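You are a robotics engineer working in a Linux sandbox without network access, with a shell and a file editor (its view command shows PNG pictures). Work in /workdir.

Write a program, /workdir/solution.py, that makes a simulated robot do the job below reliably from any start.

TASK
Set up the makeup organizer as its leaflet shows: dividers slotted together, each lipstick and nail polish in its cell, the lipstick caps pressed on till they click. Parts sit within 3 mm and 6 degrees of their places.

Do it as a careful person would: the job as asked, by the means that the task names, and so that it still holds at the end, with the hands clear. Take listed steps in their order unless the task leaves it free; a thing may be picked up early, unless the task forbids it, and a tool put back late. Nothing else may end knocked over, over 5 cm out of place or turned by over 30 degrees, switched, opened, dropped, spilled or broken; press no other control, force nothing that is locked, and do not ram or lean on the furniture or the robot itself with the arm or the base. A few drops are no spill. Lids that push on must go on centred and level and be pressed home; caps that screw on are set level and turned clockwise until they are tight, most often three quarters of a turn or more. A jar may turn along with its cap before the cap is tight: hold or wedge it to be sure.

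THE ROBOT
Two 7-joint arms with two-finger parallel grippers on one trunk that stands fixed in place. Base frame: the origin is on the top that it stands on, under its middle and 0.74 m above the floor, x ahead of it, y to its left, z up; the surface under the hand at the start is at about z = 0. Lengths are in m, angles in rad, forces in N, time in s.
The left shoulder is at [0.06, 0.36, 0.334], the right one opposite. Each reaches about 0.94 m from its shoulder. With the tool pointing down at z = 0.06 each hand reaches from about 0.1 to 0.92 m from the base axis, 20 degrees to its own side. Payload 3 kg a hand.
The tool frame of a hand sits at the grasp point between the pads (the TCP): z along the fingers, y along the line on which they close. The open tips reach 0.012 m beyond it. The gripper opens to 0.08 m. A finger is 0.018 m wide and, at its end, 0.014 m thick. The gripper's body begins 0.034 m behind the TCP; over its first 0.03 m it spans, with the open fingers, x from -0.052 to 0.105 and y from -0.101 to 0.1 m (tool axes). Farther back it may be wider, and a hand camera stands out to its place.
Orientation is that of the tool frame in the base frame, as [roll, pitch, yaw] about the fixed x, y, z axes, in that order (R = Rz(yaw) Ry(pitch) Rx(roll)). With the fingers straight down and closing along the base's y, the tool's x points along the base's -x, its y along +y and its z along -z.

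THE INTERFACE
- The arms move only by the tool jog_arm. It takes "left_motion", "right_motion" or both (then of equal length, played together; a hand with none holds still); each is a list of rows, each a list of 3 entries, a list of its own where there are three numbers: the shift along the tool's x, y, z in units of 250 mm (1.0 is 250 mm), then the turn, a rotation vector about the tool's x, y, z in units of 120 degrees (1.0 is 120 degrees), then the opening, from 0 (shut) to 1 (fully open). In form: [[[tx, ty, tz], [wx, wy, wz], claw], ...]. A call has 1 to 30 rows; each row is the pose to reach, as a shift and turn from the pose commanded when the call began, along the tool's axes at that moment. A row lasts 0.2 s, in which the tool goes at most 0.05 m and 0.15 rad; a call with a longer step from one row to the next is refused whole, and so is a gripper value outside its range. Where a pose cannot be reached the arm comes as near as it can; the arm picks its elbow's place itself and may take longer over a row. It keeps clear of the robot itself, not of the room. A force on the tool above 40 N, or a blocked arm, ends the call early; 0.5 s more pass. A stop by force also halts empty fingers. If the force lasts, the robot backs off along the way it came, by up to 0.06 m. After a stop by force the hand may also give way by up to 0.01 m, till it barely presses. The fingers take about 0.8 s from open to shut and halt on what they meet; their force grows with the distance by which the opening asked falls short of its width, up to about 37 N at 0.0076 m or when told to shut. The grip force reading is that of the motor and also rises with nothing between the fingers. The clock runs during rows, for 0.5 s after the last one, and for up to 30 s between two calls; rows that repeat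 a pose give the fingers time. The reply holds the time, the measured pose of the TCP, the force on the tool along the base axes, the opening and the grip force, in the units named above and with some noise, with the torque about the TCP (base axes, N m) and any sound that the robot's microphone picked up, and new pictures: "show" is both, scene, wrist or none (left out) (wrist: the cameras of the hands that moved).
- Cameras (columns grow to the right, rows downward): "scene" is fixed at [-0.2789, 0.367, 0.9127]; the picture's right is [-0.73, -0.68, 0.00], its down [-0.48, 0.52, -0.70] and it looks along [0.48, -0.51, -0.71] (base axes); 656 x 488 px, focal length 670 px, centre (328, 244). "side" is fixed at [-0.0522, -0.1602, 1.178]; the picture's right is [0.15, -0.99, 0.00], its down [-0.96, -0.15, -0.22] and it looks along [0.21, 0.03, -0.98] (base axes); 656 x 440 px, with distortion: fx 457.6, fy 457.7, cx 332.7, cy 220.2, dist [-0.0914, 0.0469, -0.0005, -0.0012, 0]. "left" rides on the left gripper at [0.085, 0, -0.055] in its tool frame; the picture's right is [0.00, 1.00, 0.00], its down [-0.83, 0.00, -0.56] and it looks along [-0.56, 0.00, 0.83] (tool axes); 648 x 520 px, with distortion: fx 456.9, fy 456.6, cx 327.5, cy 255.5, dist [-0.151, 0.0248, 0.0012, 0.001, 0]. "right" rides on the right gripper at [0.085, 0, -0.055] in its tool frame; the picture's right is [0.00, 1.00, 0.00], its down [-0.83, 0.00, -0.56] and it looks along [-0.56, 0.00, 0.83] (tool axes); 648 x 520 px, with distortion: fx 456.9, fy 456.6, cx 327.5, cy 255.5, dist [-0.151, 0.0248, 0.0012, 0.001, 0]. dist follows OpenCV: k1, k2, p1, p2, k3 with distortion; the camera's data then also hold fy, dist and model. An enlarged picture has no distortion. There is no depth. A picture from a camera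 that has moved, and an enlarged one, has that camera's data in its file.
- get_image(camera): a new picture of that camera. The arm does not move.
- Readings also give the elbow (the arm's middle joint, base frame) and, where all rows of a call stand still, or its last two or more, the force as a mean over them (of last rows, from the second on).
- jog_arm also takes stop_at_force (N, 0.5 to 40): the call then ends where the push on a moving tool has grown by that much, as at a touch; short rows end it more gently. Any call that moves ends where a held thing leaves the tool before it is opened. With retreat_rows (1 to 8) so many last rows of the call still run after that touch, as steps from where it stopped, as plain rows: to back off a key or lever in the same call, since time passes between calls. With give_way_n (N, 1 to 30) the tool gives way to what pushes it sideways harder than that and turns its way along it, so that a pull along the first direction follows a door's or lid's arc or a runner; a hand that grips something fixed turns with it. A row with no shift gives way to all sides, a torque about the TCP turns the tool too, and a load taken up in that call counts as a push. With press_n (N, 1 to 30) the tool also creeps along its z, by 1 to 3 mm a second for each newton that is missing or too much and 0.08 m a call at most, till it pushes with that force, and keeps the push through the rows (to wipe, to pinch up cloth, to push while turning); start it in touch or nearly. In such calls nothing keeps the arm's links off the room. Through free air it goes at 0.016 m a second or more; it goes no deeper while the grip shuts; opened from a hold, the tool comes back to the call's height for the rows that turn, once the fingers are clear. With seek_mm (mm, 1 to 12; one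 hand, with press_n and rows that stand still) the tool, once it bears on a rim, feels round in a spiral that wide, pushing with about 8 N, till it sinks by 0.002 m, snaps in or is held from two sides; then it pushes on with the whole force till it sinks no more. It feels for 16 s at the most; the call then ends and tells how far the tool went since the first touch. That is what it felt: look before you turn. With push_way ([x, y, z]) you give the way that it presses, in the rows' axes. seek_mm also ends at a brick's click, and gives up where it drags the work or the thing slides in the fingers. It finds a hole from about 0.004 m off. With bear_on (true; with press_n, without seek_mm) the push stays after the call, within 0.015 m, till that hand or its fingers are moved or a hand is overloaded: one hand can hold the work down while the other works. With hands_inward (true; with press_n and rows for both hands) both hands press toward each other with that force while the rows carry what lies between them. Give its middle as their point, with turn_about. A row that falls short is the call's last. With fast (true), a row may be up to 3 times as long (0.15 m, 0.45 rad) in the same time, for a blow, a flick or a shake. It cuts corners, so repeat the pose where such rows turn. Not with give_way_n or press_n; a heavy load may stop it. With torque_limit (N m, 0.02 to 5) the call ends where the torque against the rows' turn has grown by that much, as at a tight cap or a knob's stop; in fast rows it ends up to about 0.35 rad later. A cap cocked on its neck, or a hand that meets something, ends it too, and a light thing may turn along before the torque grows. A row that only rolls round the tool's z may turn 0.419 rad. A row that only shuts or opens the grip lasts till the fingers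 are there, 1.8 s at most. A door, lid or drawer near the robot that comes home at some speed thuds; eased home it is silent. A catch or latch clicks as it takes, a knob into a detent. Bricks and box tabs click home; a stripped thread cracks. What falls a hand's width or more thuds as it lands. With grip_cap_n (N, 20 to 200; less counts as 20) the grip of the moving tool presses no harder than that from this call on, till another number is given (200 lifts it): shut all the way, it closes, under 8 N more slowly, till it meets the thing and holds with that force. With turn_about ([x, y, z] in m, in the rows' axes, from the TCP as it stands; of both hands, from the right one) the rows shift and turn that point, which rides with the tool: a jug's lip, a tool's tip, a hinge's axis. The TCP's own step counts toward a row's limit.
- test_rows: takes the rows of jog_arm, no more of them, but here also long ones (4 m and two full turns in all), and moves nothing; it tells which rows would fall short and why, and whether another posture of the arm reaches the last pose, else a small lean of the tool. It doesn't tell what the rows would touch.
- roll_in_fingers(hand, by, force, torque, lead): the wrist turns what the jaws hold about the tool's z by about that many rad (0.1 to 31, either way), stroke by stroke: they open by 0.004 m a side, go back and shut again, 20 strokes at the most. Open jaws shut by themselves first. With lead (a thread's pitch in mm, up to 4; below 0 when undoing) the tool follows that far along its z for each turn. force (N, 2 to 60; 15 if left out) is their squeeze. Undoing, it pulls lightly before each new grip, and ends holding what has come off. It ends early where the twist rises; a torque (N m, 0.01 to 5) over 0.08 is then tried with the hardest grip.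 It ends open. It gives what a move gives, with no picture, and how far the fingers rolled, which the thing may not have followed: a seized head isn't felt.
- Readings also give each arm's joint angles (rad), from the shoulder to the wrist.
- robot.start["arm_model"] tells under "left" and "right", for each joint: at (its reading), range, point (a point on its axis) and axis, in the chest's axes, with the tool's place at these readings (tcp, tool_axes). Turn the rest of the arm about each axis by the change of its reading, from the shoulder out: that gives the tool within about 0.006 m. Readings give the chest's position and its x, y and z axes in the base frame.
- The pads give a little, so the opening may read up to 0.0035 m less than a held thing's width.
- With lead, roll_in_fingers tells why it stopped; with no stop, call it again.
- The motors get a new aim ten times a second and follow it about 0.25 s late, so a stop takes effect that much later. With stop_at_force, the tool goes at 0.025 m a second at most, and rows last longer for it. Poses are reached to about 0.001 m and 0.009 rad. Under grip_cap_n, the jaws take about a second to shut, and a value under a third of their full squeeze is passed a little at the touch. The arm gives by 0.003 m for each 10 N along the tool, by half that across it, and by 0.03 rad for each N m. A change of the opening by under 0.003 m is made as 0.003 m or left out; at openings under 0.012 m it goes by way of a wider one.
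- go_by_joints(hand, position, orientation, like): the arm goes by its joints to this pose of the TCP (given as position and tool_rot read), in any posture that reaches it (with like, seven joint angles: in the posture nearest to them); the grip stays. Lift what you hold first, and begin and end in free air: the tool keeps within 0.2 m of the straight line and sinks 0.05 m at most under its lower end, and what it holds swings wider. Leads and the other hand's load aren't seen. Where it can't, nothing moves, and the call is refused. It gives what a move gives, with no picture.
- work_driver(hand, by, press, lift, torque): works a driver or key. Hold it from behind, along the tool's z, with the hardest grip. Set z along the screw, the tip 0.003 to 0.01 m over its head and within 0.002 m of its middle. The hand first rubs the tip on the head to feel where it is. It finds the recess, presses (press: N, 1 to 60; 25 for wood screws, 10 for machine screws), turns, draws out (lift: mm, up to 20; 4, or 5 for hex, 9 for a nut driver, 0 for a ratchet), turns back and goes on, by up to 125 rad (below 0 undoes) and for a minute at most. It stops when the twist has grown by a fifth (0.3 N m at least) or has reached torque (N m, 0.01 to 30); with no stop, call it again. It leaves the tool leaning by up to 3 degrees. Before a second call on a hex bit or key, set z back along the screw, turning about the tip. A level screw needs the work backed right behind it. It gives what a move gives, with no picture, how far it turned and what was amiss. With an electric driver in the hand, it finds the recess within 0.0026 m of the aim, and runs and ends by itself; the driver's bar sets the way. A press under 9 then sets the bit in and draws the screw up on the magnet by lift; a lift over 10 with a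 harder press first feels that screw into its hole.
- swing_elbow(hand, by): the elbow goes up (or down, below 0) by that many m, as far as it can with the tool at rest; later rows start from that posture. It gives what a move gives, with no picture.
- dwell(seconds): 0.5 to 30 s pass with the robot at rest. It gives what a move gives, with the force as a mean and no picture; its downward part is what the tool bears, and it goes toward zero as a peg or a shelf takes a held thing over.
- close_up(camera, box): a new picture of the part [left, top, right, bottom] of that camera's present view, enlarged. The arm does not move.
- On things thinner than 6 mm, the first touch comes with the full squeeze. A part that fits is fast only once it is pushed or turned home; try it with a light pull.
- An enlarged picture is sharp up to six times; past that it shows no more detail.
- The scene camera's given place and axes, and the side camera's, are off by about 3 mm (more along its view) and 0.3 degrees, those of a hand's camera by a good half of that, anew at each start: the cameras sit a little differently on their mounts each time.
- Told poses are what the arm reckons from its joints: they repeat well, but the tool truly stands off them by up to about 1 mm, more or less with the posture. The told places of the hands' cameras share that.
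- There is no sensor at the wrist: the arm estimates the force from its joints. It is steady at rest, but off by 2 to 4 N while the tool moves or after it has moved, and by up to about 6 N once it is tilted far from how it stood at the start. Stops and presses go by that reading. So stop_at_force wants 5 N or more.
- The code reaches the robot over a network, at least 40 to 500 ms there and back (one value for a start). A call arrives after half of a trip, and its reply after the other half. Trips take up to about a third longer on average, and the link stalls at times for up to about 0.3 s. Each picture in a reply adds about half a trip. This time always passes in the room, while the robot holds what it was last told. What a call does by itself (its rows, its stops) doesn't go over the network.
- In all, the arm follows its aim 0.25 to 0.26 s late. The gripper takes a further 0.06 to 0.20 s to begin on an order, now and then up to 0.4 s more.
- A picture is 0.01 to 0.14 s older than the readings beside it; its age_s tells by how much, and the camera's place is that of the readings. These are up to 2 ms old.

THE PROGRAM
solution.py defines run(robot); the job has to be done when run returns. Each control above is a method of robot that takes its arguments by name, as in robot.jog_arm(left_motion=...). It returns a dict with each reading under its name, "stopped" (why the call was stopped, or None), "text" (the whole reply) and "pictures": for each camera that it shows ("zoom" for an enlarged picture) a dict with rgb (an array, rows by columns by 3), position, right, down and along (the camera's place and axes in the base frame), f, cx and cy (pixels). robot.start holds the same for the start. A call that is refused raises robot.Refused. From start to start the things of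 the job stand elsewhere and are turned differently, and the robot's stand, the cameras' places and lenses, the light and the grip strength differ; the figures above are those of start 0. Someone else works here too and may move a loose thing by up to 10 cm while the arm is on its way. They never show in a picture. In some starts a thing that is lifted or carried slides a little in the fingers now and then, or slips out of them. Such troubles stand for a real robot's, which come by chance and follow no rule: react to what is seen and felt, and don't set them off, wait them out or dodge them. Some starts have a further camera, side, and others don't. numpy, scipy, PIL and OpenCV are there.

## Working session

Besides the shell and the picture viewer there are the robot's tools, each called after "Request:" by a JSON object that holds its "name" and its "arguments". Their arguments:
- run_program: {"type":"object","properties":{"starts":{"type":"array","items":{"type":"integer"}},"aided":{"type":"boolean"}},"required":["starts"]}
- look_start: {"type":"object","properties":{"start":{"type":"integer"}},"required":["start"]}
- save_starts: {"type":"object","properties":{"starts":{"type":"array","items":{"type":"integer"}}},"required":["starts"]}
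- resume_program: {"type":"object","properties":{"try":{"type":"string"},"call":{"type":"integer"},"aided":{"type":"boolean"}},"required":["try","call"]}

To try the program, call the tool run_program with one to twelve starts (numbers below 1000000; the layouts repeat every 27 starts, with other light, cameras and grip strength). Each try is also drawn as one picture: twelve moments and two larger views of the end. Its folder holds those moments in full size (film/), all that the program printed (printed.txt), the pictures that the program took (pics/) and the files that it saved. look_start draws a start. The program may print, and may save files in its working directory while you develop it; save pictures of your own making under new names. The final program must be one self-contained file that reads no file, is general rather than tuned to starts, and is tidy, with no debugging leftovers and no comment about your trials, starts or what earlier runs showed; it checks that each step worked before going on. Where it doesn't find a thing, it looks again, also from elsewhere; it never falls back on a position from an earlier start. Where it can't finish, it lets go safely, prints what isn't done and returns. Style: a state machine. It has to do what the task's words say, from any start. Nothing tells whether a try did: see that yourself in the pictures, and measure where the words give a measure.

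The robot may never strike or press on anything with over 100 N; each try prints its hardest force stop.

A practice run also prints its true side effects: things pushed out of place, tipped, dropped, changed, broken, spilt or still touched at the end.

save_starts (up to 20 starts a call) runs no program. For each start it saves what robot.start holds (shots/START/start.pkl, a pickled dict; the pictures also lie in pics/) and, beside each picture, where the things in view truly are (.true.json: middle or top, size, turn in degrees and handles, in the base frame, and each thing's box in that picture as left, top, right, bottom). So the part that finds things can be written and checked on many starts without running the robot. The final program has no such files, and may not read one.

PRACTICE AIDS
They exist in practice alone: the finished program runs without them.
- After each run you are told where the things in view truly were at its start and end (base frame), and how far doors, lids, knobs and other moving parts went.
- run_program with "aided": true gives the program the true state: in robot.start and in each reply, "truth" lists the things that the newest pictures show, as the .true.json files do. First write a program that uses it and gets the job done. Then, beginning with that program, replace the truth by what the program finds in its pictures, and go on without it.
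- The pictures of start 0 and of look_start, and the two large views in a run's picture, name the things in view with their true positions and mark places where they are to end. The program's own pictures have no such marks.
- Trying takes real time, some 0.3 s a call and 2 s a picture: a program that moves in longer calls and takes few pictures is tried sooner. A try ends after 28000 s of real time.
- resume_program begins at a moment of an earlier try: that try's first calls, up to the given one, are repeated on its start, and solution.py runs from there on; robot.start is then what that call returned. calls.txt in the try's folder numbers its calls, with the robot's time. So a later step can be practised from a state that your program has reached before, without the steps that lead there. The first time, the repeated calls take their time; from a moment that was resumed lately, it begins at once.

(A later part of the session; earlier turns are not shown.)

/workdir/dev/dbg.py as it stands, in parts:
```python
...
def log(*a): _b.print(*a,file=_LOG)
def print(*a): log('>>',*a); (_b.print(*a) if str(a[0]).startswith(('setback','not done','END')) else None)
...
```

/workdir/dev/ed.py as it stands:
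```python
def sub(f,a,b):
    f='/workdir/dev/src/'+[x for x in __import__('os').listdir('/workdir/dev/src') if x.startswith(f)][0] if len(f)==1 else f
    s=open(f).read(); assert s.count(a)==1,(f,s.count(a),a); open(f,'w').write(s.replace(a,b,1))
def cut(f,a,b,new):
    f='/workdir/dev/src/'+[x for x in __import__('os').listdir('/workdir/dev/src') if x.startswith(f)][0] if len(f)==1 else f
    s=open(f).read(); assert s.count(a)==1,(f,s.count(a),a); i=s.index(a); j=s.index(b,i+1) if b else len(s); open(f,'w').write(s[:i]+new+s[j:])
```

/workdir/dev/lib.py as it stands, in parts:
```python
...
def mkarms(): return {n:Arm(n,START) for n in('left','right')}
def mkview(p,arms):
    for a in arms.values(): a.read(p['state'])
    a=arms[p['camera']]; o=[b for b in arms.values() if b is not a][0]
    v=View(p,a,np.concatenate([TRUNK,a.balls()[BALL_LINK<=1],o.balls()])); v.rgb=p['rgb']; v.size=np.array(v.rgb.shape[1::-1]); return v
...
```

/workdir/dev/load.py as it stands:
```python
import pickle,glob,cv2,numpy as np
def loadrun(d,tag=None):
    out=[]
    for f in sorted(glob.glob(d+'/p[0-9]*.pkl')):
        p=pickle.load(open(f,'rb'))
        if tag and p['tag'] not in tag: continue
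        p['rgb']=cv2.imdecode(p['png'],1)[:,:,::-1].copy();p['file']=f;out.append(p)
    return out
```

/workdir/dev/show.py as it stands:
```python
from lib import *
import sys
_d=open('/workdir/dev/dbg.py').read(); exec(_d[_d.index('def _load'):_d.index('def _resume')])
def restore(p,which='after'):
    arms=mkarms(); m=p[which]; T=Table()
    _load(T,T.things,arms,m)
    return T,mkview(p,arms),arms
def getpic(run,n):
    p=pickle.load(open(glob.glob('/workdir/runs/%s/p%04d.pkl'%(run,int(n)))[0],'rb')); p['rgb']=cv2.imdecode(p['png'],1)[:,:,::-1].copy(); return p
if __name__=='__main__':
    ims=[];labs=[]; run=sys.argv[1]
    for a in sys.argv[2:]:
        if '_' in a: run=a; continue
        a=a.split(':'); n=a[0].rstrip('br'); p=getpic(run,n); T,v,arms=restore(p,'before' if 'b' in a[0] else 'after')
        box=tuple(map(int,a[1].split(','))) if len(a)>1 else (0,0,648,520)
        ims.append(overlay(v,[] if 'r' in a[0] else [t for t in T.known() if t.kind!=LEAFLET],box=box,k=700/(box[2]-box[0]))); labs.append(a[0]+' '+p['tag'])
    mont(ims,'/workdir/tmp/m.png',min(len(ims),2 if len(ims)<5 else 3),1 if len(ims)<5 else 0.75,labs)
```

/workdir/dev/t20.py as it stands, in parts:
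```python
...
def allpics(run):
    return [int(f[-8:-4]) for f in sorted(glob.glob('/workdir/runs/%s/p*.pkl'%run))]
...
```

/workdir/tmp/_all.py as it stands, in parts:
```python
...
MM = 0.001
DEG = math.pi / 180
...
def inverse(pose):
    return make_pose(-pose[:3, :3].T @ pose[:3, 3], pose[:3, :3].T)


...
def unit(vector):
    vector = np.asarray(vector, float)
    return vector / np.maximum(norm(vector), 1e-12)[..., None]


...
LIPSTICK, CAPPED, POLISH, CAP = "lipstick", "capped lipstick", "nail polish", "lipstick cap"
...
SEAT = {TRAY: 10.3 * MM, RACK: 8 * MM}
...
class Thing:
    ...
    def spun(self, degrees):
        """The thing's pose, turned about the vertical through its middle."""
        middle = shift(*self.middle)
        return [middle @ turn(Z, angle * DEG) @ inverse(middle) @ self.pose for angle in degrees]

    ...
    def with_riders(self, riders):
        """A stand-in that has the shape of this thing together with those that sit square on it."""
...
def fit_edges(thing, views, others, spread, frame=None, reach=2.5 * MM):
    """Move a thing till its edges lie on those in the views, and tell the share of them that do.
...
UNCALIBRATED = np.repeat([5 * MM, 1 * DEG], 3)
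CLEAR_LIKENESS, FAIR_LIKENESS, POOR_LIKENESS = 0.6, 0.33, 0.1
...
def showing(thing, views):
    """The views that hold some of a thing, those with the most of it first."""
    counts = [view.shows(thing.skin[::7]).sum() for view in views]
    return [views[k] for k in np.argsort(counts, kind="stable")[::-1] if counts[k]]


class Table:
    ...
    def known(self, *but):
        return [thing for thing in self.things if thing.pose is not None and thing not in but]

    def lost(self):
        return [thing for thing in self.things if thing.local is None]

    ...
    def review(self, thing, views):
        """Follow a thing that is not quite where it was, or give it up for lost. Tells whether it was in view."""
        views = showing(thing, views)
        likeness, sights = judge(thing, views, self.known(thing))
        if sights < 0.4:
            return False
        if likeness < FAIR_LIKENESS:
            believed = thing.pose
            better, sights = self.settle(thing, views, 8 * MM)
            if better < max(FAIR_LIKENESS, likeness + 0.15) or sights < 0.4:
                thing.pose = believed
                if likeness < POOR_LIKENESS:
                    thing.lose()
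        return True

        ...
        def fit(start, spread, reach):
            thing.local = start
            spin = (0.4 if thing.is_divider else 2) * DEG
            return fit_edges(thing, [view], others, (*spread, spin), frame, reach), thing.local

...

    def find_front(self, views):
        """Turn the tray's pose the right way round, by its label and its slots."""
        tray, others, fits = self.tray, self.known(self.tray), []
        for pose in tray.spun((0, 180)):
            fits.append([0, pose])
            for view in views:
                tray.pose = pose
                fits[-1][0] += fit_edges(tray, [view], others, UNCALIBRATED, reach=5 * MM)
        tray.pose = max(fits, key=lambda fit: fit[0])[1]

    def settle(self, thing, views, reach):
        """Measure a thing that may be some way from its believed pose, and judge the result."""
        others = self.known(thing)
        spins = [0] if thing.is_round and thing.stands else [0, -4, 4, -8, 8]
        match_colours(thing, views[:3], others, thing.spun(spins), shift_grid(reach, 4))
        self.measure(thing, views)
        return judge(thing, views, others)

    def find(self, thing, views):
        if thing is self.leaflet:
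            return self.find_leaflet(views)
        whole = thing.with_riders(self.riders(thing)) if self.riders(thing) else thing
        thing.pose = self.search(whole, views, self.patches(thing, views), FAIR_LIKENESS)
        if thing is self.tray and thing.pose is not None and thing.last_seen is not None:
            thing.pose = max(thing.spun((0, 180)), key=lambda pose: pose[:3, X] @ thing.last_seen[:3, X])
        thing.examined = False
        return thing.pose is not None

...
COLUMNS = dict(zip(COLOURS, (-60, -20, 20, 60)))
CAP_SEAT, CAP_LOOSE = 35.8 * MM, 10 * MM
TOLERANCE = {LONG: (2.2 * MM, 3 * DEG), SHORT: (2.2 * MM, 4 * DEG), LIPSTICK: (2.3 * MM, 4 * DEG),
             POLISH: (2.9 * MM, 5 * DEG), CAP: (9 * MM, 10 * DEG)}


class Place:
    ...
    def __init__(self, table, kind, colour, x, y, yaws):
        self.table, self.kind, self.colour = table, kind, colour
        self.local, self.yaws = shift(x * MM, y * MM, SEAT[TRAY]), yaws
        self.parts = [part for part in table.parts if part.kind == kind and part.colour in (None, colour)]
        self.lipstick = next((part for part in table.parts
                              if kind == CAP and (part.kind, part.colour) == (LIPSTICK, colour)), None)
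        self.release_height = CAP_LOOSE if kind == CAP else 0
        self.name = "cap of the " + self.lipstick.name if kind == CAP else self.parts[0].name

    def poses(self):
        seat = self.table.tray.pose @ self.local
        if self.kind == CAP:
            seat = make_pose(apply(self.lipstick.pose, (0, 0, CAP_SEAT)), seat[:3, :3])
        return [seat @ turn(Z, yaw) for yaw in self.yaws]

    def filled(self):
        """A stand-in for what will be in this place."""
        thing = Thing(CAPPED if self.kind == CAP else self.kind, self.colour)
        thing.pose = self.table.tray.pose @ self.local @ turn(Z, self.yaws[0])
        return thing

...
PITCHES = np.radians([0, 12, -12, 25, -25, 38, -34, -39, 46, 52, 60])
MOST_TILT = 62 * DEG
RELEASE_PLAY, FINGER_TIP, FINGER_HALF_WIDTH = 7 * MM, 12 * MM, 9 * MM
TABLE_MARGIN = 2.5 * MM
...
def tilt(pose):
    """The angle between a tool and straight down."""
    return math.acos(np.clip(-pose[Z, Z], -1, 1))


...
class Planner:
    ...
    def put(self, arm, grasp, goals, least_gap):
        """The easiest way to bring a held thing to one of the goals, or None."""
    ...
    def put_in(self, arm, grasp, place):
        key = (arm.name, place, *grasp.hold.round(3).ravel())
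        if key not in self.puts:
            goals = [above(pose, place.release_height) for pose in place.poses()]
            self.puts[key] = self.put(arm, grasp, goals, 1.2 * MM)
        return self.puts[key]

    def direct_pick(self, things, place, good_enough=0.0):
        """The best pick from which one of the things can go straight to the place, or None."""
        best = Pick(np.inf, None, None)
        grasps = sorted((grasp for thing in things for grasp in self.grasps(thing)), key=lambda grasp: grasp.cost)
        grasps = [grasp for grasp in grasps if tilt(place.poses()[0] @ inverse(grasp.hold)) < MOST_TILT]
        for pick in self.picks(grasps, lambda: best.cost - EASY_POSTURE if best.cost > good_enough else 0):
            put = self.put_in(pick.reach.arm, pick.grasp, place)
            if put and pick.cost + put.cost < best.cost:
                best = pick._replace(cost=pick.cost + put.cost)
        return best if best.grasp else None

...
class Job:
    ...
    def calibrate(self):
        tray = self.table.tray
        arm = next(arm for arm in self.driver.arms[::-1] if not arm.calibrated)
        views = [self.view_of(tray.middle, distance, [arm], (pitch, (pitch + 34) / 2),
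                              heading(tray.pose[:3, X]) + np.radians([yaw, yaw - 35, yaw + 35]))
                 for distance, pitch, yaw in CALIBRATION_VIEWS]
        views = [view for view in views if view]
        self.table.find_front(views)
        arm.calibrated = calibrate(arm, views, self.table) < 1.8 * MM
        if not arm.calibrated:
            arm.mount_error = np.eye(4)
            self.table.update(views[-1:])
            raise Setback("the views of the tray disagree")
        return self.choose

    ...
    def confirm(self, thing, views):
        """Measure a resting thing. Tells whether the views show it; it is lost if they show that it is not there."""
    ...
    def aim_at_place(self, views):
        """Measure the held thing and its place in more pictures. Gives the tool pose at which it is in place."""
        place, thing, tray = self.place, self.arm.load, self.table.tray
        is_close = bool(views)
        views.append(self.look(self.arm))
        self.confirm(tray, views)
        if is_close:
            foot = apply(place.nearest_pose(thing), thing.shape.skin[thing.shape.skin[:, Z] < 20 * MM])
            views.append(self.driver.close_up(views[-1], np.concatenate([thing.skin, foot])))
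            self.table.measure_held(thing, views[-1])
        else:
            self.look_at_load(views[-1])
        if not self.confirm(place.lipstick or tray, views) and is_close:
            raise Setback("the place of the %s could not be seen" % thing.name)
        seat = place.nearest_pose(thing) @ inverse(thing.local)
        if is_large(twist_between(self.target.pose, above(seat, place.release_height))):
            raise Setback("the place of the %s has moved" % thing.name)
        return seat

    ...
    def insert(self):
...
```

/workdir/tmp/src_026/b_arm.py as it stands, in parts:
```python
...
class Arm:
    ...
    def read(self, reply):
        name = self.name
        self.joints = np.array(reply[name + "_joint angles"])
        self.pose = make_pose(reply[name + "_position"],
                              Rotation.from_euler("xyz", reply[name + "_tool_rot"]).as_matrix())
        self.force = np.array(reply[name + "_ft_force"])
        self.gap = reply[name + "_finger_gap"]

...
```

View /workdir/tmp/m.png

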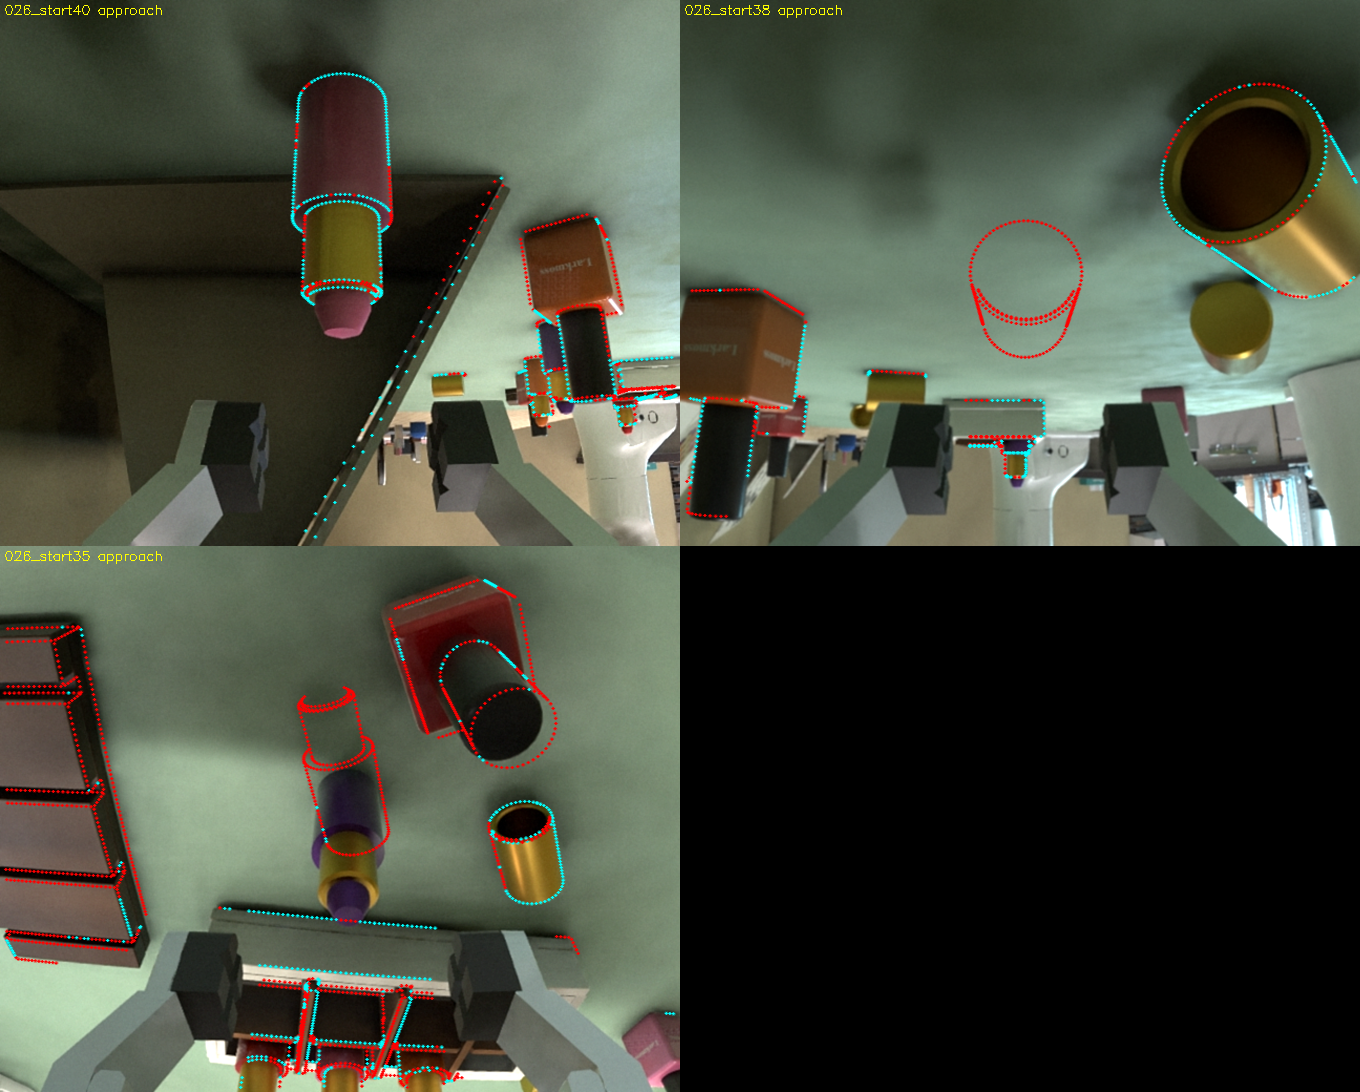

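```bash
cd /workdir/dev; cat > /tmp/b.py <<'EOF'
import glob,re,collections,sys
S=collections.defaultdict(collections.Counter)
for d in sorted(sum((glob.glob('/workdir/runs/%s*/log.txt'%p) for p in sys.argv[1:]),[])):
    L=open(d).read().split('\n'); cur=None; first=True
    for l in L:
        if l.startswith('APPROACH'): first=True
        m=re.match(r'INSERT #\d+ \S+ (.*) (left|right) tilt (\d+)',l)
        if m:
            k=m.group(1); k='cap' if 'cap' in k else 'lip' if 'lipstick' in k else 'pol' if 'polish' in k else k
            cur=(k,int(m.group(3))); f=first; first=False
        elif cur and l.startswith('CHECK #'): S[cur][('1st' if f else 're')+' ok']+=1; cur=None
        elif cur and 'setback' in l: S[cur][('1st ' if f else 're ')+('notin' if 'did not go' in l else 'unseen' if 'be seen' in l else 'other')]+=1; cur=None
for k in sorted(S): print(k,dict(sorted(S[k].items())))
EOF
python3 /tmp/b.py 022 026; sed -n '/^class Room/,$p' src/b_arm.py
```

```text
('cap', 0) {'1st ok': 1}
('cap', 12) {'1st ok': 4}
('cap', 32) {'1st notin': 1, 're notin': 1}
('cap', 35) {'re notin': 5}
('cap', 37) {'re notin': 3}
('cap', 38) {'1st notin': 1, '1st ok': 4, 're ok': 1}
('cap', 41) {'1st ok': 2}
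('cap', 43) {'1st notin': 1, 're notin': 3}
('cap', 44) {'1st notin': 3, '1st ok': 27, 're notin': 4, 're ok': 3}
('cap', 49) {'1st ok': 1}
('cap', 50) {'1st notin': 1, 're notin': 4, 're ok': 1}
('cap', 51) {'re ok': 1}
('cap', 52) {'1st notin': 3, '1st ok': 32, 're notin': 1, 're ok': 2}
('cap', 56) {'1st unseen': 9, 're unseen': 51}
('lip', 0) {'1st ok': 47}
('lip', 12) {'1st ok': 17}
('lip', 25) {'1st ok': 14}
('lip', 34) {'1st ok': 3}
('lip', 38) {'1st ok': 1}
('lip', 39) {'1st ok': 3}
('lip', 46) {'1st ok': 1}
('lip', 52) {'1st ok': 2}
('lip', 60) {'1st ok': 1}
('long divider', 0) {'1st ok': 19}
('long divider', 12) {'1st ok': 4}
('pol', 0) {'1st ok': 33}
('pol', 1) {'1st ok': 1}
('pol', 12) {'1st ok': 13}
('pol', 25) {'1st ok': 6}
('pol', 34) {'1st ok': 1}
('pol', 38) {'1st ok': 2}
('pol', 50) {'re notin': 3, 're ok': 1}
('pol', 51) {'1st notin': 2, 're notin': 5}
('short divider', 0) {'1st notin': 11, '1st ok': 47, 're notin': 4, 're ok': 9}
('short divider', 1) {'re notin': 2, 're ok': 1}
('short divider', 3) {'re ok': 1}
('short divider', 12) {'1st notin': 1, '1st ok': 10}
('short divider', 15) {'re notin': 1}
('short divider', 16) {'re ok': 1}
class Room:
    """Distances between the robot and everything else."""

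    def __init__(self, arms, table):
        self.arms, self.table = arms, table

    def other(self, arm):
        return next(a for a in self.arms if a is not arm)

    @property
    def floor(self):
        """How low a hand may go: it stays high until the leaflet has been found."""
        return ABOVE_LEAFLET if self.table.leaflet.pose is None else 0.0

    def obstacles(self, *but):
        """The trunk, the arms' feet and the surfaces of all things that are not in a hand, as balls."""
        fixed = np.concatenate([TRUNK] + [arm.balls()[BALL_LINK == 0] for arm in self.arms]) + (0, 0, 0, 6 * MM)
        return np.concatenate([fixed] + [thing.balls() for thing in self.table.known(*but)
                                         if thing.base not in self.arms])

    def hand_gap(self, pose, opening, balls):
        """The least distance of a hand from the balls and the edge of the work space."""
        boxes = hand_boxes(opening)
        corners = apply(pose, box_corners(boxes))
        return min(box_gap(boxes, pose, balls), self.table.inside(corners).min())

    def hand_height(self, pose, opening):
        return apply(pose, box_corners(hand_boxes(opening)))[:, Z].min() - self.floor

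    def arm_gap(self, arm, joints, other_joints=None):
        """For each posture, the least distance of the links from the robot itself and from the room."""
        centres = arm.ball_centres(joints)
        first, second = OWN_PAIRS.T
        gaps = [norm(centres[:, first] - centres[:, second]) - OWN_BERTH[first] - OWN_BERTH[second]]
        centres, radii = centres[:, BALL_LINK >= 2], BALL_RADIUS[BALL_LINK >= 2]
        links = BALL_LINK[BALL_LINK >= 2] < 7
        balls = np.concatenate([TRUNK + (0, 0, 0, 8 * MM), self.other(arm).balls(other_joints)])
        balls[len(TRUNK):, 3] = OTHER_BERTH
        flat = centres.reshape(-1, 3)
        squares = (flat ** 2).sum(1)[:, None] + (balls[:, :3] ** 2).sum(1) - 2 * flat @ balls[:, :3].T
        gaps.append((np.sqrt(np.maximum(squares, 0)) - balls[:, 3]).min(1).reshape(len(joints), -1) - radii)
        lowest = np.maximum(ABOVE_THINGS, self.floor * (centres[:, links, X] > 0.3))
        gaps.append(centres[:, links, Z] - radii[links] - lowest)
        gaps.append(self.table.inside(centres) - radii + 0.015)
        if self.table.leaflet.pose is not None:
            gaps.append(self.table.leaflet.distance(centres[:, links]) - radii[links] - 0.005)
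        return np.concatenate(gaps, 1).min(1)

    def best_posture(self, arm, poses, other_joints=PARKED, shun=()):
        """The easiest way for an arm to run straight through the poses: (cost, first joints) or None.

        The last pose is the tightest, so the search begins there and works back.
        """
        joints = arm.postures(poses[-1])
        cost = arm.strain(joints)
        order = np.argsort(cost)[arm.joint_room(joints[np.argsort(cost)]) > 0.04]
        if not len(order):
            return None
        joints, cost = joints[order], cost[order]
        gap = self.arm_gap(arm, joints, other_joints)
        keep = np.flatnonzero(gap > ARM_MARGIN)
        keep = keep[::max(1, len(keep) // 24)]
        joints, cost, gap = joints[keep], cost[keep], gap[keep]
        for later, earlier in zip(poses[:0:-1], poses[-2::-1]):
            for pose in line_between(later, earlier, 0.04):
                if not len(joints):
                    return None
                moved, arrived = arm.follow(joints, pose)
                gap = np.minimum(gap, self.arm_gap(arm, moved, other_joints))
                keep = (arrived & (gap > ARM_MARGIN) & (arm.joint_room(moved) > 0.03)
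                        & (abs(moved - joints).max(1) < 0.6))
                joints, cost, gap = moved[keep], np.maximum(cost, arm.strain(moved))[keep], gap[keep]
        cost = cost + 40 * np.maximum(0.04 - gap, 0)
        shun = [bad for name, bad in shun if name == arm.name]
        failures = sum(norm(twist_between(arm.tool_at(bad), poses[0]) * np.repeat([1, 0.1], 3)) < 0.03 for bad in shun)
        cost += failures if failures < 3 else np.inf
        for bad in shun:
            cost[abs(joints - bad).max(1) < 0.25] = np.inf
        if not np.isfinite(cost).any():
            return None
        return cost.min(), joints[cost.argmin()]


class Route:
    """A search for a way through free air from where an arm is to a posture. Each attempt gives another way."""

    def __init__(self, room, arm, goal, attempt):
        self.room, self.arm, self.attempt = room, arm, attempt
        self.balls = room.obstacles()
        self.ends = np.array([arm.joints, goal])
        poses = [arm.tool_at(joints) for joints in self.ends]
        self.end_places = np.array([pose[:3, 3] for pose in poses])
        self.end_arm_gaps = room.arm_gap(arm, self.ends)
        self.end_hand_gaps = np.array([self.hand_gap(pose) for pose in poses])

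    def hand_gap(self, pose):
        load, opening = self.arm.load, max(self.arm.opening, self.arm.gap)
        gap = min(self.room.hand_gap(pose, opening, self.balls), self.room.hand_height(pose, opening) - 0.03)
        return gap if load is None else min(gap, load.gap_to(pose @ load.local, self.balls))

    def is_clear(self, start, end):
        """Whether the arm can go between two postures with all joints turning evenly.

        Only near the two ends of the route may it come as close to anything as it is there.
        """
        count = max(3, math.ceil(abs(end - start).max() / 0.04))
        joints = np.linspace(start, end, count)
        needed = (self.end_arm_gaps + 0.01 * norm(joints[:, None] - self.ends)).min(1)
        if (self.room.arm_gap(self.arm, joints) < np.minimum(needed, ARM_MARGIN + 0.005) - 0.002).any():
            return False
        poses = self.arm.tool_at(joints)
        places = poses[:, :3, 3]
        if places[:, Z].min() < min(places[0, Z], places[-1, Z]) - 0.035:
            return False
        needed = (self.end_hand_gaps + 0.15 * norm(places[:, None] - self.end_places)).min(1)
        return all(self.hand_gap(pose) > min(least, HAND_MARGIN) - 0.002 for pose, least in zip(poses, needed))

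    def raised(self, joints):
        """A posture and those that bring the hand straight up from it."""
        arm, chain = self.arm, [joints]
        for rise in (0.03, 0.05, 0.07):
            higher, arrived = arm.follow(chain[-1][None], shift(z=rise) @ arm.tool_at(chain[-1]))
            if not (arrived[0] and arm.joint_room(higher[0]) > 0.02 and self.is_clear(chain[-1], higher[0])):
                break
            chain.append(higher[0])
        return chain

    def steps(self):
        """The postures to go through, each a short way from the last, or None. A load is kept low."""
        corners = self.find()
        if corners is None:
            return None
        path, stride = [self.ends[0]], (0.9, 0.6, 1.4)[self.attempt % 3]
        for corner in corners:
            count = math.ceil(norm((corner - path[-1]) * JOINT_WEIGHTS) / stride)
            path += list(np.linspace(path[-1], corner, count + 1)[1:])
        for k in 2 * list(range(1, len(path) - 1)) if self.arm.load and not self.attempt else ():
            path[k] = self.lowered(*path[k - 1:k + 2])
        return path[1:]

    def lowered(self, before, joints, after):
        pose = self.arm.tool_at(joints)
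        excess = pose[Z, 3] - self.end_places[:, Z].min()
        for share in (1, 0.6, 0.3) if excess > 0.01 else ():
            (lower,), (arrived,) = self.arm.follow(joints[None], above(pose, -share * excess))
            if (arrived and self.arm.strain(lower) < self.arm.strain(joints) + 0.3
                    and self.is_clear(before, lower) and self.is_clear(lower, after)):
                return lower
        return joints

    def find(self):
        start, goal = self.ends
        if self.attempt > 1 and self.is_clear(start, READY) and self.is_clear(READY, goal):
            return [READY, goal]
        if self.is_clear(start, goal):
            return [goal]
        trees = [[(joints, k - 1) for k, joints in enumerate(self.raised(end))] for end in self.ends]
        random, limits = np.random.default_rng(self.attempt), self.arm.limits
        grown = trees
        for count in range(500):
            for tree in grown:
                facing = trees[tree is trees[0]]
                nearest = self.nearest(facing, tree[-1][0])
                if self.is_clear(tree[-1][0], facing[nearest][0]):
                    path = self.branch(tree, len(tree) - 1)[::-1] + self.branch(facing, nearest)
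                    return self.shorten(path if tree is trees[0] else path[::-1])
            middle = (READY, start, goal, start + (goal - start) * random.random())[count % 4]
            aim = np.clip(middle + random.normal(0, min(0.02 * count, 0.7), 7), *(limits + (0.1, -0.1)).T)
            grown = [tree for tree in trees if self.grow(tree, aim)]
        return None

    def grow(self, tree, aim):
        nearest = self.nearest(tree, aim)
        origin = tree[nearest][0]
        for reach in (1.2, 0.4):
            joints = origin + (aim - origin) * min(1, reach / max(norm(aim - origin), 1e-6))
            if self.arm.tool_at(joints)[Z, 3] > 0.15 and self.is_clear(origin, joints):
                tree.append((joints, nearest))
                return True
        return False

    @staticmethod
    def nearest(tree, joints):
        return int(norm((np.array([node[0] for node in tree]) - joints) * JOINT_WEIGHTS).argmin())

    @staticmethod
    def branch(tree, index):
        found = []
        while index >= 0:
            joints, index = tree[index]
            found.append(joints)
        return found

    def shorten(self, path):
        kept, index = [], 0
        while index < len(path) - 1:
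            index = next((k for k in range(len(path) - 1, index + 1, -1) if self.is_clear(path[index], path[k])),
                         index + 1)
            kept.append(path[index])
        return kept
```

```bash
cd /workdir/dev; grep -l "nail polish .* tilt 5[01]" /workdir/runs/02[26]*/log.txt | xargs grep -h -c "INSERT.*nail polish .* tilt 5[01]"; grep -l "INSERT.*nail polish .* tilt 5[01]" /workdir/runs/02[26]*/log.txt; ./sm 022_start19 6000 | cut -c1-3000; cat ed.py
```

```text
11
/workdir/runs/022_start3/log.txt
== 022_start19 ; #72 long L0|in 0.3; #107 short L0|in 11.8!|slip(0.4,0.5,-2.26)|in 22.2!|in 0.4; #167 short L0|in -0.0; #200 short R0|slip(-0.6,-0.4,-0.32)|in 0.4; #239 red lip L0|in -0.0; #276 pink lip L0|in -0.0; #306 orange lip R25|slip(-0.5,2.6,-0.08)|in 1.9; #342 purple lip R39|REF|miss|REF|miss|REF|miss|!!right arm found no way; #356 purple lip L39|in 0.3; #418 cap L46|slip(1.0,1.1,-0.04)|in 9.9|pr0.0; #475 cap L0|LOST cap|FOUND cap [436.7 -174.0 11.5] up [-1.     0.    -0.001]  [-0.3 0.0 -0.5] 90/90|!!things near the cap have moved; #487 cap L12|slip(-0.5,0.6,-6.24)|SD505 cap L6|slip(-0.8,0.6,-3.16); #514 cap R38|in 10.2|pr0.3; #569 cap R46|SD589 cap R46; #598 cap R38|in 10.5|pr0.2; #650 cap L25|SD672 cap L25; #681 cap R38|in 10.0|pr-0.0; #739 red pol L0|in 0.2; #775 pink pol R0|slip(2.1,13.0,-0.25)|LOST pink pol|!!pink pol slipped out of the fingers|SEARCH #797 [1476s]|FOUND pink pol [270.0 -41.4 35.6] up [-0.  0.  1.]  [-3.0 2.6 -20.4] 0/47; #803 pink pol L0|!!things near the pink pol have moved; #808 pink pol L0|!!things near the pink pol have moved; #818 pink pol L0|!!things near the pink pol have moved; #822 pink pol L0|!!things near the pink pol have moved; #832 pink pol L0|!!things near the pink pol have moved; #842 pink pol L0|!!hand met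 something on its way to the pink pol; #854 pink pol R0|!!things near the pink pol have moved|END stopped by dev hook|END t=1638 real=2319 setbacks=12
def sub(f,a,b):
    f='/workdir/dev/src/'+[x for x in __import__('os').listdir('/workdir/dev/src') if x.startswith(f)][0] if len(f)==1 else f
    s=open(f).read(); assert s.count(a)==1,(f,s.count(a),a); open(f,'w').write(s.replace(a,b,1))
def cut(f,a,b,new):
    f='/workdir/dev/src/'+[x for x in __import__('os').listdir('/workdir/dev/src') if x.startswith(f)][0] if len(f)==1 else f
    s=open(f).read(); assert s.count(a)==1,(f,s.count(a),a); i=s.index(a); j=s.index(b,i+1) if b else len(s); open(f,'w').write(s[:i]+new+s[j:])
```

```bash
cd /workdir/dev; ./sm 022_start3 6000 | tr ';' '\n' | tail -8 | cut -c1-700; n=$(grep -m1 "INSERT.*nail polish .* tilt 5[01]" /workdir/runs/022_start3/log.txt | sed 's/.*#\([0-9]*\).*/\1/'); ./lg 022_start3 $((n-25)) $((n+30)) | cut -c1-150
```

```text
 #524 cap L38|in 9.9|pr0.0
 #576 cap L25|REF|!!hand met something above the cap
 #587 cap L25|REF|!!hand met something above the cap
 #598 cap L25|SD619 cap L25
 #628 cap L38|in 9.9|pr-0.2
 #684 red pol L0|in 0.0
 #718 pink pol R46|slip(0.1,-0.1,-4.92)|in 25.9!|slip(0.0,-0.1,0.77)|in 25.8!|in 25.8!|in 26.3!|in 26.3!|in 0.5
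 #817 orange pol R46|slip(0.1,-0.2,-5.22)|in 26.6!|in 26.2!|in 26.5!|in 26.4!|in 26.1!|END stopped by dev hook|END t=1573 real=2193 setbacks=12
#713 1293.4 jog l p[274.7 -27.9 74.4] F[0.7, 1.4, 5.7] gap 17.0/26
713 >> inserted red nail polish left 0.0
#714 1295.3 jog l p[274.6 -27.9 74.4] F[1.3, -0.5, -0.2] gap 24.0/0
#715 1297.9 jog l p[274.4 -27.8 102.0] F[0.7, 0.9, -0.6] gap 24.0/0
#716 1299.4 jog l p[274.6 -28.0 156.7] F[1.2, 0.5, -2.2] gap 24.0/0
CHECK #716 [1299s]
717 fit tray s=0.83 d[-0.1 0.2 0.1](-0.0) vs [-0.1 -0.5 -1.2] tilt 0/0
717 fit red nail polish s=0.63 d[0.0 0.0 -0.0](-0.0) vs [-0.6 -0.8 -0.9] tilt 0/0
718 fit red nail polish s=0.74 d[0.0 0.0 -0.0](-0.0) vs [-0.6 -0.8 -0.9] tilt 0/0
CHOOSE #718 [1299s]
APPROACH #718 [1299s] pink nail polish right tilt 46
#719 1310.9 jog r p[375.2 -684.6 349.7] F[0.0, 1.1, -1.8] gap 35.0/0
723 fit pink nail polish s=0.76 d[-0.9 0.6 -0.1](1.6) vs [0.1 -0.7 -0.6] tilt 0/0
724 fit pink nail polish s=0.78 d[0.4 0.1 -0.1](0.0) vs [0.5 -0.6 -0.7] tilt 0/0
724 fit orange nail polish s=0.91 d[0.8 -4.1 0.3](3.4) vs [-0.9 -0.4 -0.4] tilt 0/0
#725 1319.4 jog r p[267.7 -356.3 150.0] F[-3.0, 2.2, 2.7] gap 35.0/0
#726 1323.5 jog r p[267.5 -356.3 100.1] F[-2.5, 1.9, 3.1] gap 35.0/0
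727 fit pink nail polish s=0.77 d[-0.2 0.3 -0.1](0.1) vs [0.3 -0.3 -0.7] tilt 0/0
728 fit pink nail polish s=0.74 d[0.4 0.1 -0.0](-0.1) vs [0.7 -0.2 -0.8] tilt 0/0
#729 1324.9 jog r p[267.5 -356.3 100.2] F[-2.6, 2.0, 3.2] gap 35.0/0
TAKE #729 [1325s]
#730 1328.0 jog r p[267.8 -356.5 64.5] F[-3.4, 2.2, 2.5] gap 35.0/0
#731 1329.4 jog r p[267.9 -356.5 64.5] F[-3.2, 2.1, 2.6] gap 17.0/25
#732 1332.0 jog r p[267.5 -356.1 94.3] F[-2.7, 1.9, 1.4] gap 17.0/25
#733 1333.5 jog r p[267.8 -356.2 150.1] F[-3.1, 2.2, 1.6] gap 17.0/25
CARRY #733 [1334s]
735 held pink nail polish s=0.68 [0.1 0.1 -0.1](0.44 -4.92 -0.43) vs [3.0 -0.4 0.1] tilt 5/0 SLIP
INSERT #738 [1340s] pink nail polish right tilt 51
739 fit tray s=0.78 d[-0.2 -0.3 0.7](-0.6) vs [-0.3 -0.8 -0.6] tilt 0/0
740 held pink nail polish s=0.74 [0.0 -0.0 -0.0](-0.33 0.07 0.32) vs [2.4 1.0 -0.9] tilt 0/5
740 fit tray s=0.78 d[0.0 -0.0 -0.0](-0.0) vs [-0.3 -0.8 -0.6] tilt 0/0
#741 1341.8 jog r p[293.4 -63.7 159.3] F[-2.6, 2.1, 2.0] gap 17.0/26
#742 1345.8 jog r p[293.6 -64.4 108.2] F[-3.2, 2.1, 2.8] gap 17.0/26
743 fit tray s=0.74 d[0.3 -0.4 0.0](0.1) vs [-0.1 -1.2 -0.5] tilt 0/0
744 held pink nail polish s=0.73 [0.0 -0.0 -0.0](-0.28 0.07 0.28) vs [3.2 0.5 -0.9] tilt 0/5
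744 fit tray s=0.76 d[0.1 0.0 0.1](-0.0) vs [-0.0 -1.2 -0.5] tilt 0/0
#745 1348.0 jog r p[293.2 -63.9 106.6] F[-4.5, 2.5, 2.0] gap 17.0/24
#746 1350.8 jog r p[293.9 -63.8 100.8] F[-3.2, 2.2, 2.1] gap 17.0/25 stopped in row 11 (right hand): the force on the tool changed by as much as was a
746 >> inserted pink nail polish left 25.9
746 >> setback: the pink nail polish did not go in
RECOVER #746 [1351s]
#747 1353.4 jog r p[292.9 -64.2 130.4] F[-3.2, 1.8, 0.5] gap 17.0/25
#748 1354.9 jog r p[293.5 -64.6 185.9] F[-2.9, 1.5, 0.0] gap 17.0/25
CHOOSE #748 [1355s]
CARRY #748 [1355s]
750 held pink nail polish s=0.69 [0.1 -0.0 -0.1](0.01 0.16 0.09) vs [3.1 1.2 -0.1] tilt 0/6
INSERT #751 [1357s] pink nail polish right tilt 51
752 fit tray s=0.76 d[-0.2 0.3 0.0](0.0) vs [-0.2 -0.9 -0.5] tilt 0/0
753 held pink nail polish s=0.75 [0.0 0.0 -0.1](-0.50 0.77 0.46) vs [3.1 0.6 -1.0] tilt 1/6 SLIP
753 fit tray s=0.76 d[0.0 -0.0 0.0](-0.0) vs [-0.2 -0.9 -0.5] tilt 0/0
#754 1360.2 jog r p[293.5 -64.3 160.0] F[-3.5, 1.7, 2.2] gap 17.0/25
#755 1364.5 jog r p[293.1 -64.1 108.8] F[-3.2, 2.4, 2.4] gap 17.0/25
756 fit tray s=0.74 d[-0.0 0.1 -0.2](0.0) vs [-0.2 -0.8 -0.7] tilt 0/0
757 held pink nail polish s=0.70 [0.0 0.0 -0.0](-0.16 0.04 0.18) vs [2.8 1.0 -1.2] tilt 0/5
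757 fit tray s=0.77 d[0.0 0.0 0.0](0.0) vs [-0.2 -0.8 -0.7] tilt 0/0
#758 1367.4 jog r p[294.1 -63.6 106.8] F[-3.5, 1.3, 2.6] gap 17.0/25
#759 1370.2 jog r p[294.3 -63.3 100.4] F[-2.6, 2.1, 1.8] gap 17.0/25 stopped in row 11 (right hand): the force on the tool changed by as much as was a
759 >> inserted pink nail polish left 25.8
759 >> setback: the pink nail polish did not go in
RECOVER #759 [1370s]
#760 1372.8 jog r p[294.0 -63.7 130.9] F[-3.9, 2.3, 2.0] gap 17.0/25
#761 1374.3 jog r p[293.0 -64.0 185.7] F[-3.5, 1.2, 1.1] gap 17.0/25
CHOOSE #761 [1374s]
CARRY #761 [1374s]
763 held pink nail polish s=0.74 [0.0 -0.0 -0.0](-0.12 0.05 0.14) vs [2.7 1.1 -0.3] tilt 0/5
INSERT #764 [1376s] pink nail polish right tilt 50
765 fit tray s=0.76 d[0.3 -0.3 0.2](-0.1) vs [0.1 -1.1 -0.4] tilt 0/0
766 held pink nail polish s=0.76 [0.0 -0.0 -0.0](-0.19 0.04 0.20) vs [3.4 1.2 -0.5] tilt 0/5
766 fit tray s=0.76 d[0.0 -0.0 0.0](-0.0) vs [0.1 -1.1 -0.4] tilt 0/0
#767 1377.5 jog r p[293.5 -63.9 159.7] F[-3.2, 1.8, 2.5] gap 17.0/26
#768 1381.6 jog r p[293.6 -64.3 109.1] F[-3.0, 2.6, 2.1] gap 17.0/25
```

```bash
cd /workdir/dev; cat > /tmp/e.py <<'EOF'
from ed import *
sub('g','''        self.release_height = CAP_LOOSE if kind == CAP else 0
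''','''        self.release_height = CAP_LOOSE if kind == CAP else 0
        self.most_tilt = MOST_CAP_TILT if kind == CAP else MOST_TILT
''')
sub('g','''CAP_SEAT, CAP_LOOSE = 35.8 * MM, 10 * MM
''','''CAP_SEAT, CAP_LOOSE = 35.8 * MM, 10 * MM
# A hand that leans more than the second angle hides the lipstick under the cap from its own camera.
MOST_TILT, MOST_CAP_TILT = 62 * DEG, 54 * DEG
''')
sub('g','''MOST_TILT = 62 * DEG
RELEASE''','''RELEASE''')
sub('g','''            self.puts[key] = self.put(arm, grasp, goals, 1.2 * MM)
''','''            self.puts[key] = self.put(arm, grasp, goals, 1.2 * MM) if place.suits(grasp) else None
''')
sub('g','''if tilt(place.poses()[0] @ inverse(grasp.hold)) < MOST_TILT]''','''if place.suits(grasp)]''')
sub('g','''    def filled(self):
''','''    def suits(self, grasp):
        return tilt(self.poses()[0] @ inverse(grasp.hold)) < self.most_tilt

    def filled(self):
''')
sub('h','''        if not self.confirm(place.lipstick or tray, views) and is_close:
''','''        if not self.confirm(place.lipstick or tray, views) and is_close:
            self.driver.shunned.append((self.arm.name, self.target.joints))
''')
sub('f','''        """Follow a thing that is not quite where it was, or give it up for lost. Tells whether it was in view."""
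        views = showing(thing, views)
''','''        """Follow a thing that is not quite where it was, or give it up for lost. Tells whether it was in view.

        Only views from above count, since walls that are seen from low down take on the colour of the mat.
        """
        views = [view for view in showing(thing, views) if unit(view.eye - thing.middle)[Z] > 0.3]
''')
sub('f','''                if likeness < POOR_LIKENESS:
''','''                if likeness < POOR_LIKENESS and thing is not self.leaflet:
''')
cut('f','    def find_front(self, views):','    def settle(','''    def find_front(self, holder, views):
        """Turn the pose of the tray or the rack the right way round, by its label, its slots and what is in it."""
        riders = self.riders(holder)
        whole, others, fits = holder.with_riders(riders), self.known(holder, *riders), []
        for pose in holder.spun((0, 180)):
            fits.append([0, pose])
            for view in showing(holder, views):
                whole.pose = pose
                fits[-1][0] += fit_edges(whole, [view], others, UNCALIBRATED, reach=5 * MM)
        holder.pose = max(fits, key=lambda fit: fit[0])[1]
        return [fit[0] for fit in fits]

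''')
sub('h','self.table.find_front(views)','self.table.find_front(tray, views)')
EOF
python3 - <<'EOF'
import sys; sys.path.insert(0,'/workdir/dev'); exec(open('/tmp/e.py').read())
EOF
cat lib.py | head -30; cat py
cat > /tmp/a.py <<'EOF'
from t20 import *
import os
for d in sorted(glob.glob('/workdir/runs/02[26]_*')):
    run=os.path.basename(d); arms=mkarms(); vs=[]; first=None
    for n in allpics(run):
        p=getpic(run,n)
        if p['tag']=='survey': vs.append(mkview(p,arms)); last=p
        elif p['tag']=='approach': first=p; break
    T=restore(last)[0]
    if T.rack.pose is None: print(run,'no rack'); continue
    a=T.find_front(T.rack,vs); n=len(showing(T.rack,vs))
    T,v,_=restore(first,'before'); b=T.find_front(T.rack,[v])
    print(run,n,np.round(a,2),np.round(b,2))
EOF
export OMP_NUM_THREADS=1; ./py /tmp/a.py
```

```text
import glob,os,pickle,time
_src=''.join(open(f).read() for f in sorted(glob.glob(os.path.dirname(os.path.abspath(__file__))+'/src/*.py')))
open('/workdir/tmp/_all.py','w').write(_src)
exec(compile(_src,'/workdir/tmp/_all.py','exec'))
from load import loadrun; from mont import mont
np.set_printoptions(precision=3, suppress=True, linewidth=200)
ALLT=pickle.load(open('/workdir/dev/allt.pkl','rb'))
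START=pickle.load(open('/workdir/shots/0/start.pkl','rb'))
def mkarms(): return {n:Arm(n,START) for n in('left','right')}
def mkview(p,arms):
    for a in arms.values(): a.read(p['state'])
    a=arms[p['camera']]; o=[b for b in arms.values() if b is not a][0]
    v=View(p,a,np.concatenate([TRUNK,a.balls()[BALL_LINK<=1],o.balls()])); v.rgb=p['rgb']; v.size=np.array(v.rgb.shape[1::-1]); return v
def truth_things(T):
    out=[]
    inv={v:k for k,v in COLOURS.items()}
    for t in T:
        n=t['name'];c=np.array(t['centre']);col=inv.get(n.split()[0])
        kind={'makeup organizer':TRAY}.get(n,n if not col else n.split(' ',1)[1])
        try: th=Thing(kind,col)
        except Exception: continue
        if kind not in (TRAY,LONG,SHORT,CAP,LIPSTICK,POLISH): continue
        R=turn(Z,t['yaw']*DEG)
        if kind==CAP and t['tilt']>45: R=R@turn(Y,t['tilt']*DEG)
        th.pose=shift(*c)@R@shift(*-th.shape.middle); out.append(th)
    return out
def overlay(view,things,sel=None,box=None,k=3,margin=12):
    im=view.rgb[:,:,::-1].astype(np.uint8)
    os_=[Outline(t,view,[o for o in things if o is not t],2) for t in (sel or things)]
    if box is None:
#!/bin/bash
cd /workdir/dev; PYTHONPATH=.:$PYTHONPATH python3 "$@"
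022_start0 3 [2.17 1.83] [0.78 0.64]
022_start1 3 [2.34 1.96] [0.84 0.72]
022_start12 3 [2.29 1.64] [0.74 0.63]
022_start15 4 [3.06 2.45] [0.79 0.7 ]
022_start17 4 [2.93 2.51] [0.81 0.71]
022_start19 3 [2.34 1.9 ] [0.8  0.67]
022_start2 3 [2.29 1.92] [0.81 0.72]
022_start20 3 [2.14 1.84] [0.78 0.69]
022_start21 3 [2.3  1.73] [0.82 0.72]
022_start22 3 [2.3 1.8] [0.81 0.72]
022_start23 3 [2.24 1.86] [0.81 0.73]
022_start3 3 [2.28 1.91] [0.81 0.68]
026_start24 3 [2.21 1.8 ] [0.83 0.72]
026_start25 3 [2.5  1.76] [0.81 0.71]
026_start26 3 [2.26 1.83] [0.79 0.65]
026_start31 3 [2.23 1.85] [0.83 0.74]
026_start32 3 [2.28 1.89] [0.81 0.73]
026_start33 3 [2.38 1.83] [0.81 0.73]
026_start34 3 [2.32 1.96] [0.81 0.72]
026_start35 3 [2.35 1.96] [0.81 0.72]
026_start36 3 [2.3  1.86] [0.77 0.64]
026_start37 2 [0.99 1.3 ] [0.6  0.76]
026_start38 3 [2.1  1.71] [0.75 0.62]
026_start40 4 [2.3  2.12] [0.81 0.7 ]
```

```bash
cd /workdir/dev; cat > /tmp/e.py <<'EOF'
from ed import *
sub('f','''        holder.pose = max(fits, key=lambda fit: fit[0])[1]
        return [fit[0] for fit in fits]
''','''        holder.pose = max(fits, key=lambda fit: fit[0])[1]
''')
sub('f','''        if thing is self.tray and thing.pose is not None and thing.last_seen is not None:
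            thing.pose = max(thing.spun((0, 180)), key=lambda pose: pose[:3, X] @ thing.last_seen[:3, X])
''','''        if thing.pose is not None and thing.kind in SEAT:
            if thing.last_seen is None or self.parts[0].base is thing is self.rack:
                self.find_front(thing, views)
            else:
                thing.pose = max(thing.spun((0, 180)), key=lambda pose: pose[:3, X] @ thing.last_seen[:3, X])
''')
EOF
python3 - <<'EOF'
import sys; sys.path.insert(0,'/workdir/dev'); exec(open('/tmp/e.py').read())
EOF
grep -h "slipped out" /workdir/runs/0*/log.txt | sort | uniq -c; grep -c "^TAKE" /workdir/runs/0*/log.txt | awk -F: '{s+=$2} END {print s}'
cat > /tmp/b.py <<'EOF'
import glob,re
for d in sorted(glob.glob('/workdir/runs/0*/log.txt')):
    L=open(d).read().split('\n')
    for i,l in enumerate(L):
        if 'slipped out' in l:
            st=[x for x in L[:i] if re.match('[A-Z_]+ #',x)]
            last=[x for x in L[:i] if re.match(r'\s+#\d+ [\d.]+ ',x)][-1]
            ap=[x for x in st if x.startswith('APPROACH')][-1]
            tk=[x for x in st if x.startswith('TAKE')][-1]
            f=[x for x in L[i:] if 'FOUND' in x]
            print(d.split('/')[3],ap[9:],'|',tk,'|',st[-1][:22],'|',last.strip()[:170],'|',f and f[0].strip()[6:])
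EOF
python3 /tmp/b.py
```

```text
      7 >> setback: the lipstick cap slipped out of the fingers
      1 >> setback: the pink nail polish slipped out of the fingers
      1 >> setback: the red lipstick slipped out of the fingers
      1 >> setback: the red nail polish slipped out of the fingers
885
015_start10 #356 [660s] lipstick cap right tilt 46 | TAKE #369 [681s]  | CARRY #373 [690s]  | #377 696.6 go_ r p[434.1 -169.2 221.4] F[-0.6, -0.2, -1.1] gap 0.0/14 heard: thud, thud | stopped (right hand): the held thing left the tool; the commanded pose is now th | []
015_start4 #507 [955s] lipstick cap right tilt 38 | TAKE #516 [969s]  | TAKE #516 [969s]  | #520 978.2 jog r p[455.2 -485.6 102.7] F[-0.2, -1.7, -2.4] gap 0.0/13 stopped in row 4 (right hand): the held thing left the tool; the commanded pose is now the measured  | lipstick cap [472.3 -528.5 17.0] up [ 0. -0.  1.]  vs truth [-0.7 0.5 -0.0] tilt 0/0
015_start6 #535 [1035s] lipstick cap right tilt 12 | TAKE #544 [1053s]  | SET_DOWN #556 [1079s]  | #558 1083.1 jog r p[200.0 14.6 60.4] F[0.4, -0.7, 1.9] gap 0.0/24 stopped in row 14 (right hand): the held thing left the tool; the commanded pose is now the measured one | lipstick cap [206.5 79.6 17.0] up [0. 0. 1.]  vs truth [1.5 -0.4 -0.0] tilt 0/180
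018_start10 #602 [1015s] lipstick cap right tilt 46 | TAKE #617 [1037s]  | TAKE #617 [1037s]  | #621 1045.7 jog r p[406.0 -357.7 83.8] F[-0.4, 0.0, -1.4] gap 0.0/22 stopped in row 3 (right hand): the held thing left the tool; the commanded pose is now the measured o | lipstick cap [399.3 -347.4 12.0] up [-1.  0.  0.]  vs truth [0.3 -0.4 -0.0] tilt 90/90
018_start10 #942 [1696s] red nail polish right tilt 0 | TAKE #956 [1730s]  | TAKE #956 [1730s]  | #959 1736.7 jog r p[351.3 61.0 105.3] F[0.7, 0.2, -0.1] gap 0.0/22 stopped in row 11 (right hand): the held thing left the tool; the commanded pose is now the measured on | red nail polish [329.1 36.8 35.6] up [ 0. -0.  1.]  vs truth [-23.9 -26.2 -10.4] tilt 0/0
019_start0 #728 [1230s] lipstick cap right tilt 38 | TAKE #742 [1257s]  | CARRY #746 [1266s]  | #749 1269.5 go_ r p[208.4 -45.4 102.5] F[-0.9, 1.9, 1.0] gap 0.0/29 stopped (right hand): the held thing left the tool; the commanded pose is now the measured one | lipstick cap [235.6 -29.7 17.3] up [0. 0. 1.]  vs truth [-67.4 -34.7 5.3] tilt 0/90
019_start0 #916 [1538s] lipstick cap left tilt 46 | TAKE #930 [1562s]  | TAKE #930 [1562s]  | #934 1570.6 jog l p[338.5 -25.3 102.3] F[0.1, 1.9, 0.4] gap 0.0/28 stopped in row 4 (left hand): the held thing left the tool; the commanded pose is now the measured one | lipstick cap [446.4 2.1 17.3] up [-0.  0.  1.]  vs truth [-6.6 -3.9 -1.7] tilt 0/167
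022_start19 #775 [1433s] pink nail polish right tilt 0 | TAKE #788 [1458s]  | CARRY #792 [1467s]  | #797 1476.3 go_ r p[306.1 -56.2 180.2] F[2.1, 0.1, -2.4] gap 0.0/30 stopped (right hand): the held thing left the tool; the commanded pose is now the measured one | pink nail polish [270.0 -41.4 35.6] up [-0.  0.  1.]  vs truth [-3.0 2.6 -20.4] tilt 0/47
026_start31 #519 [909s] lipstick cap right tilt 38 | TAKE #530 [931s]  | CARRY #534 [940s]  | #537 942.1 go_ r p[457.8 -486.0 200.8] F[-0.8, 1.5, 0.1] gap 0.0/32 heard: thud | stopped (right hand): the held thing left the tool; the commanded pose is now the measur | lipstick cap [445.9 -504.7 12.0] up [-1. -0.  0.]  vs truth [-0.1 0.3 -0.0] tilt 90/90
026_start36 #240 [410s] red lipstick right tilt 25 | TAKE #252 [444s]  | TAKE #252 [444s]  | #256 452.6 jog r p[529.4 -388.5 138.4] F[-2.1, -1.5, -0.9] gap 0.0/23 stopped in row 4 (right hand): the held thing left the tool; the commanded pose is now the measured  | red lipstick [529.7 -387.5 32.4] up [-0.  0.  1.]  vs truth [-0.3 0.5 -0.6] tilt 0/0
```

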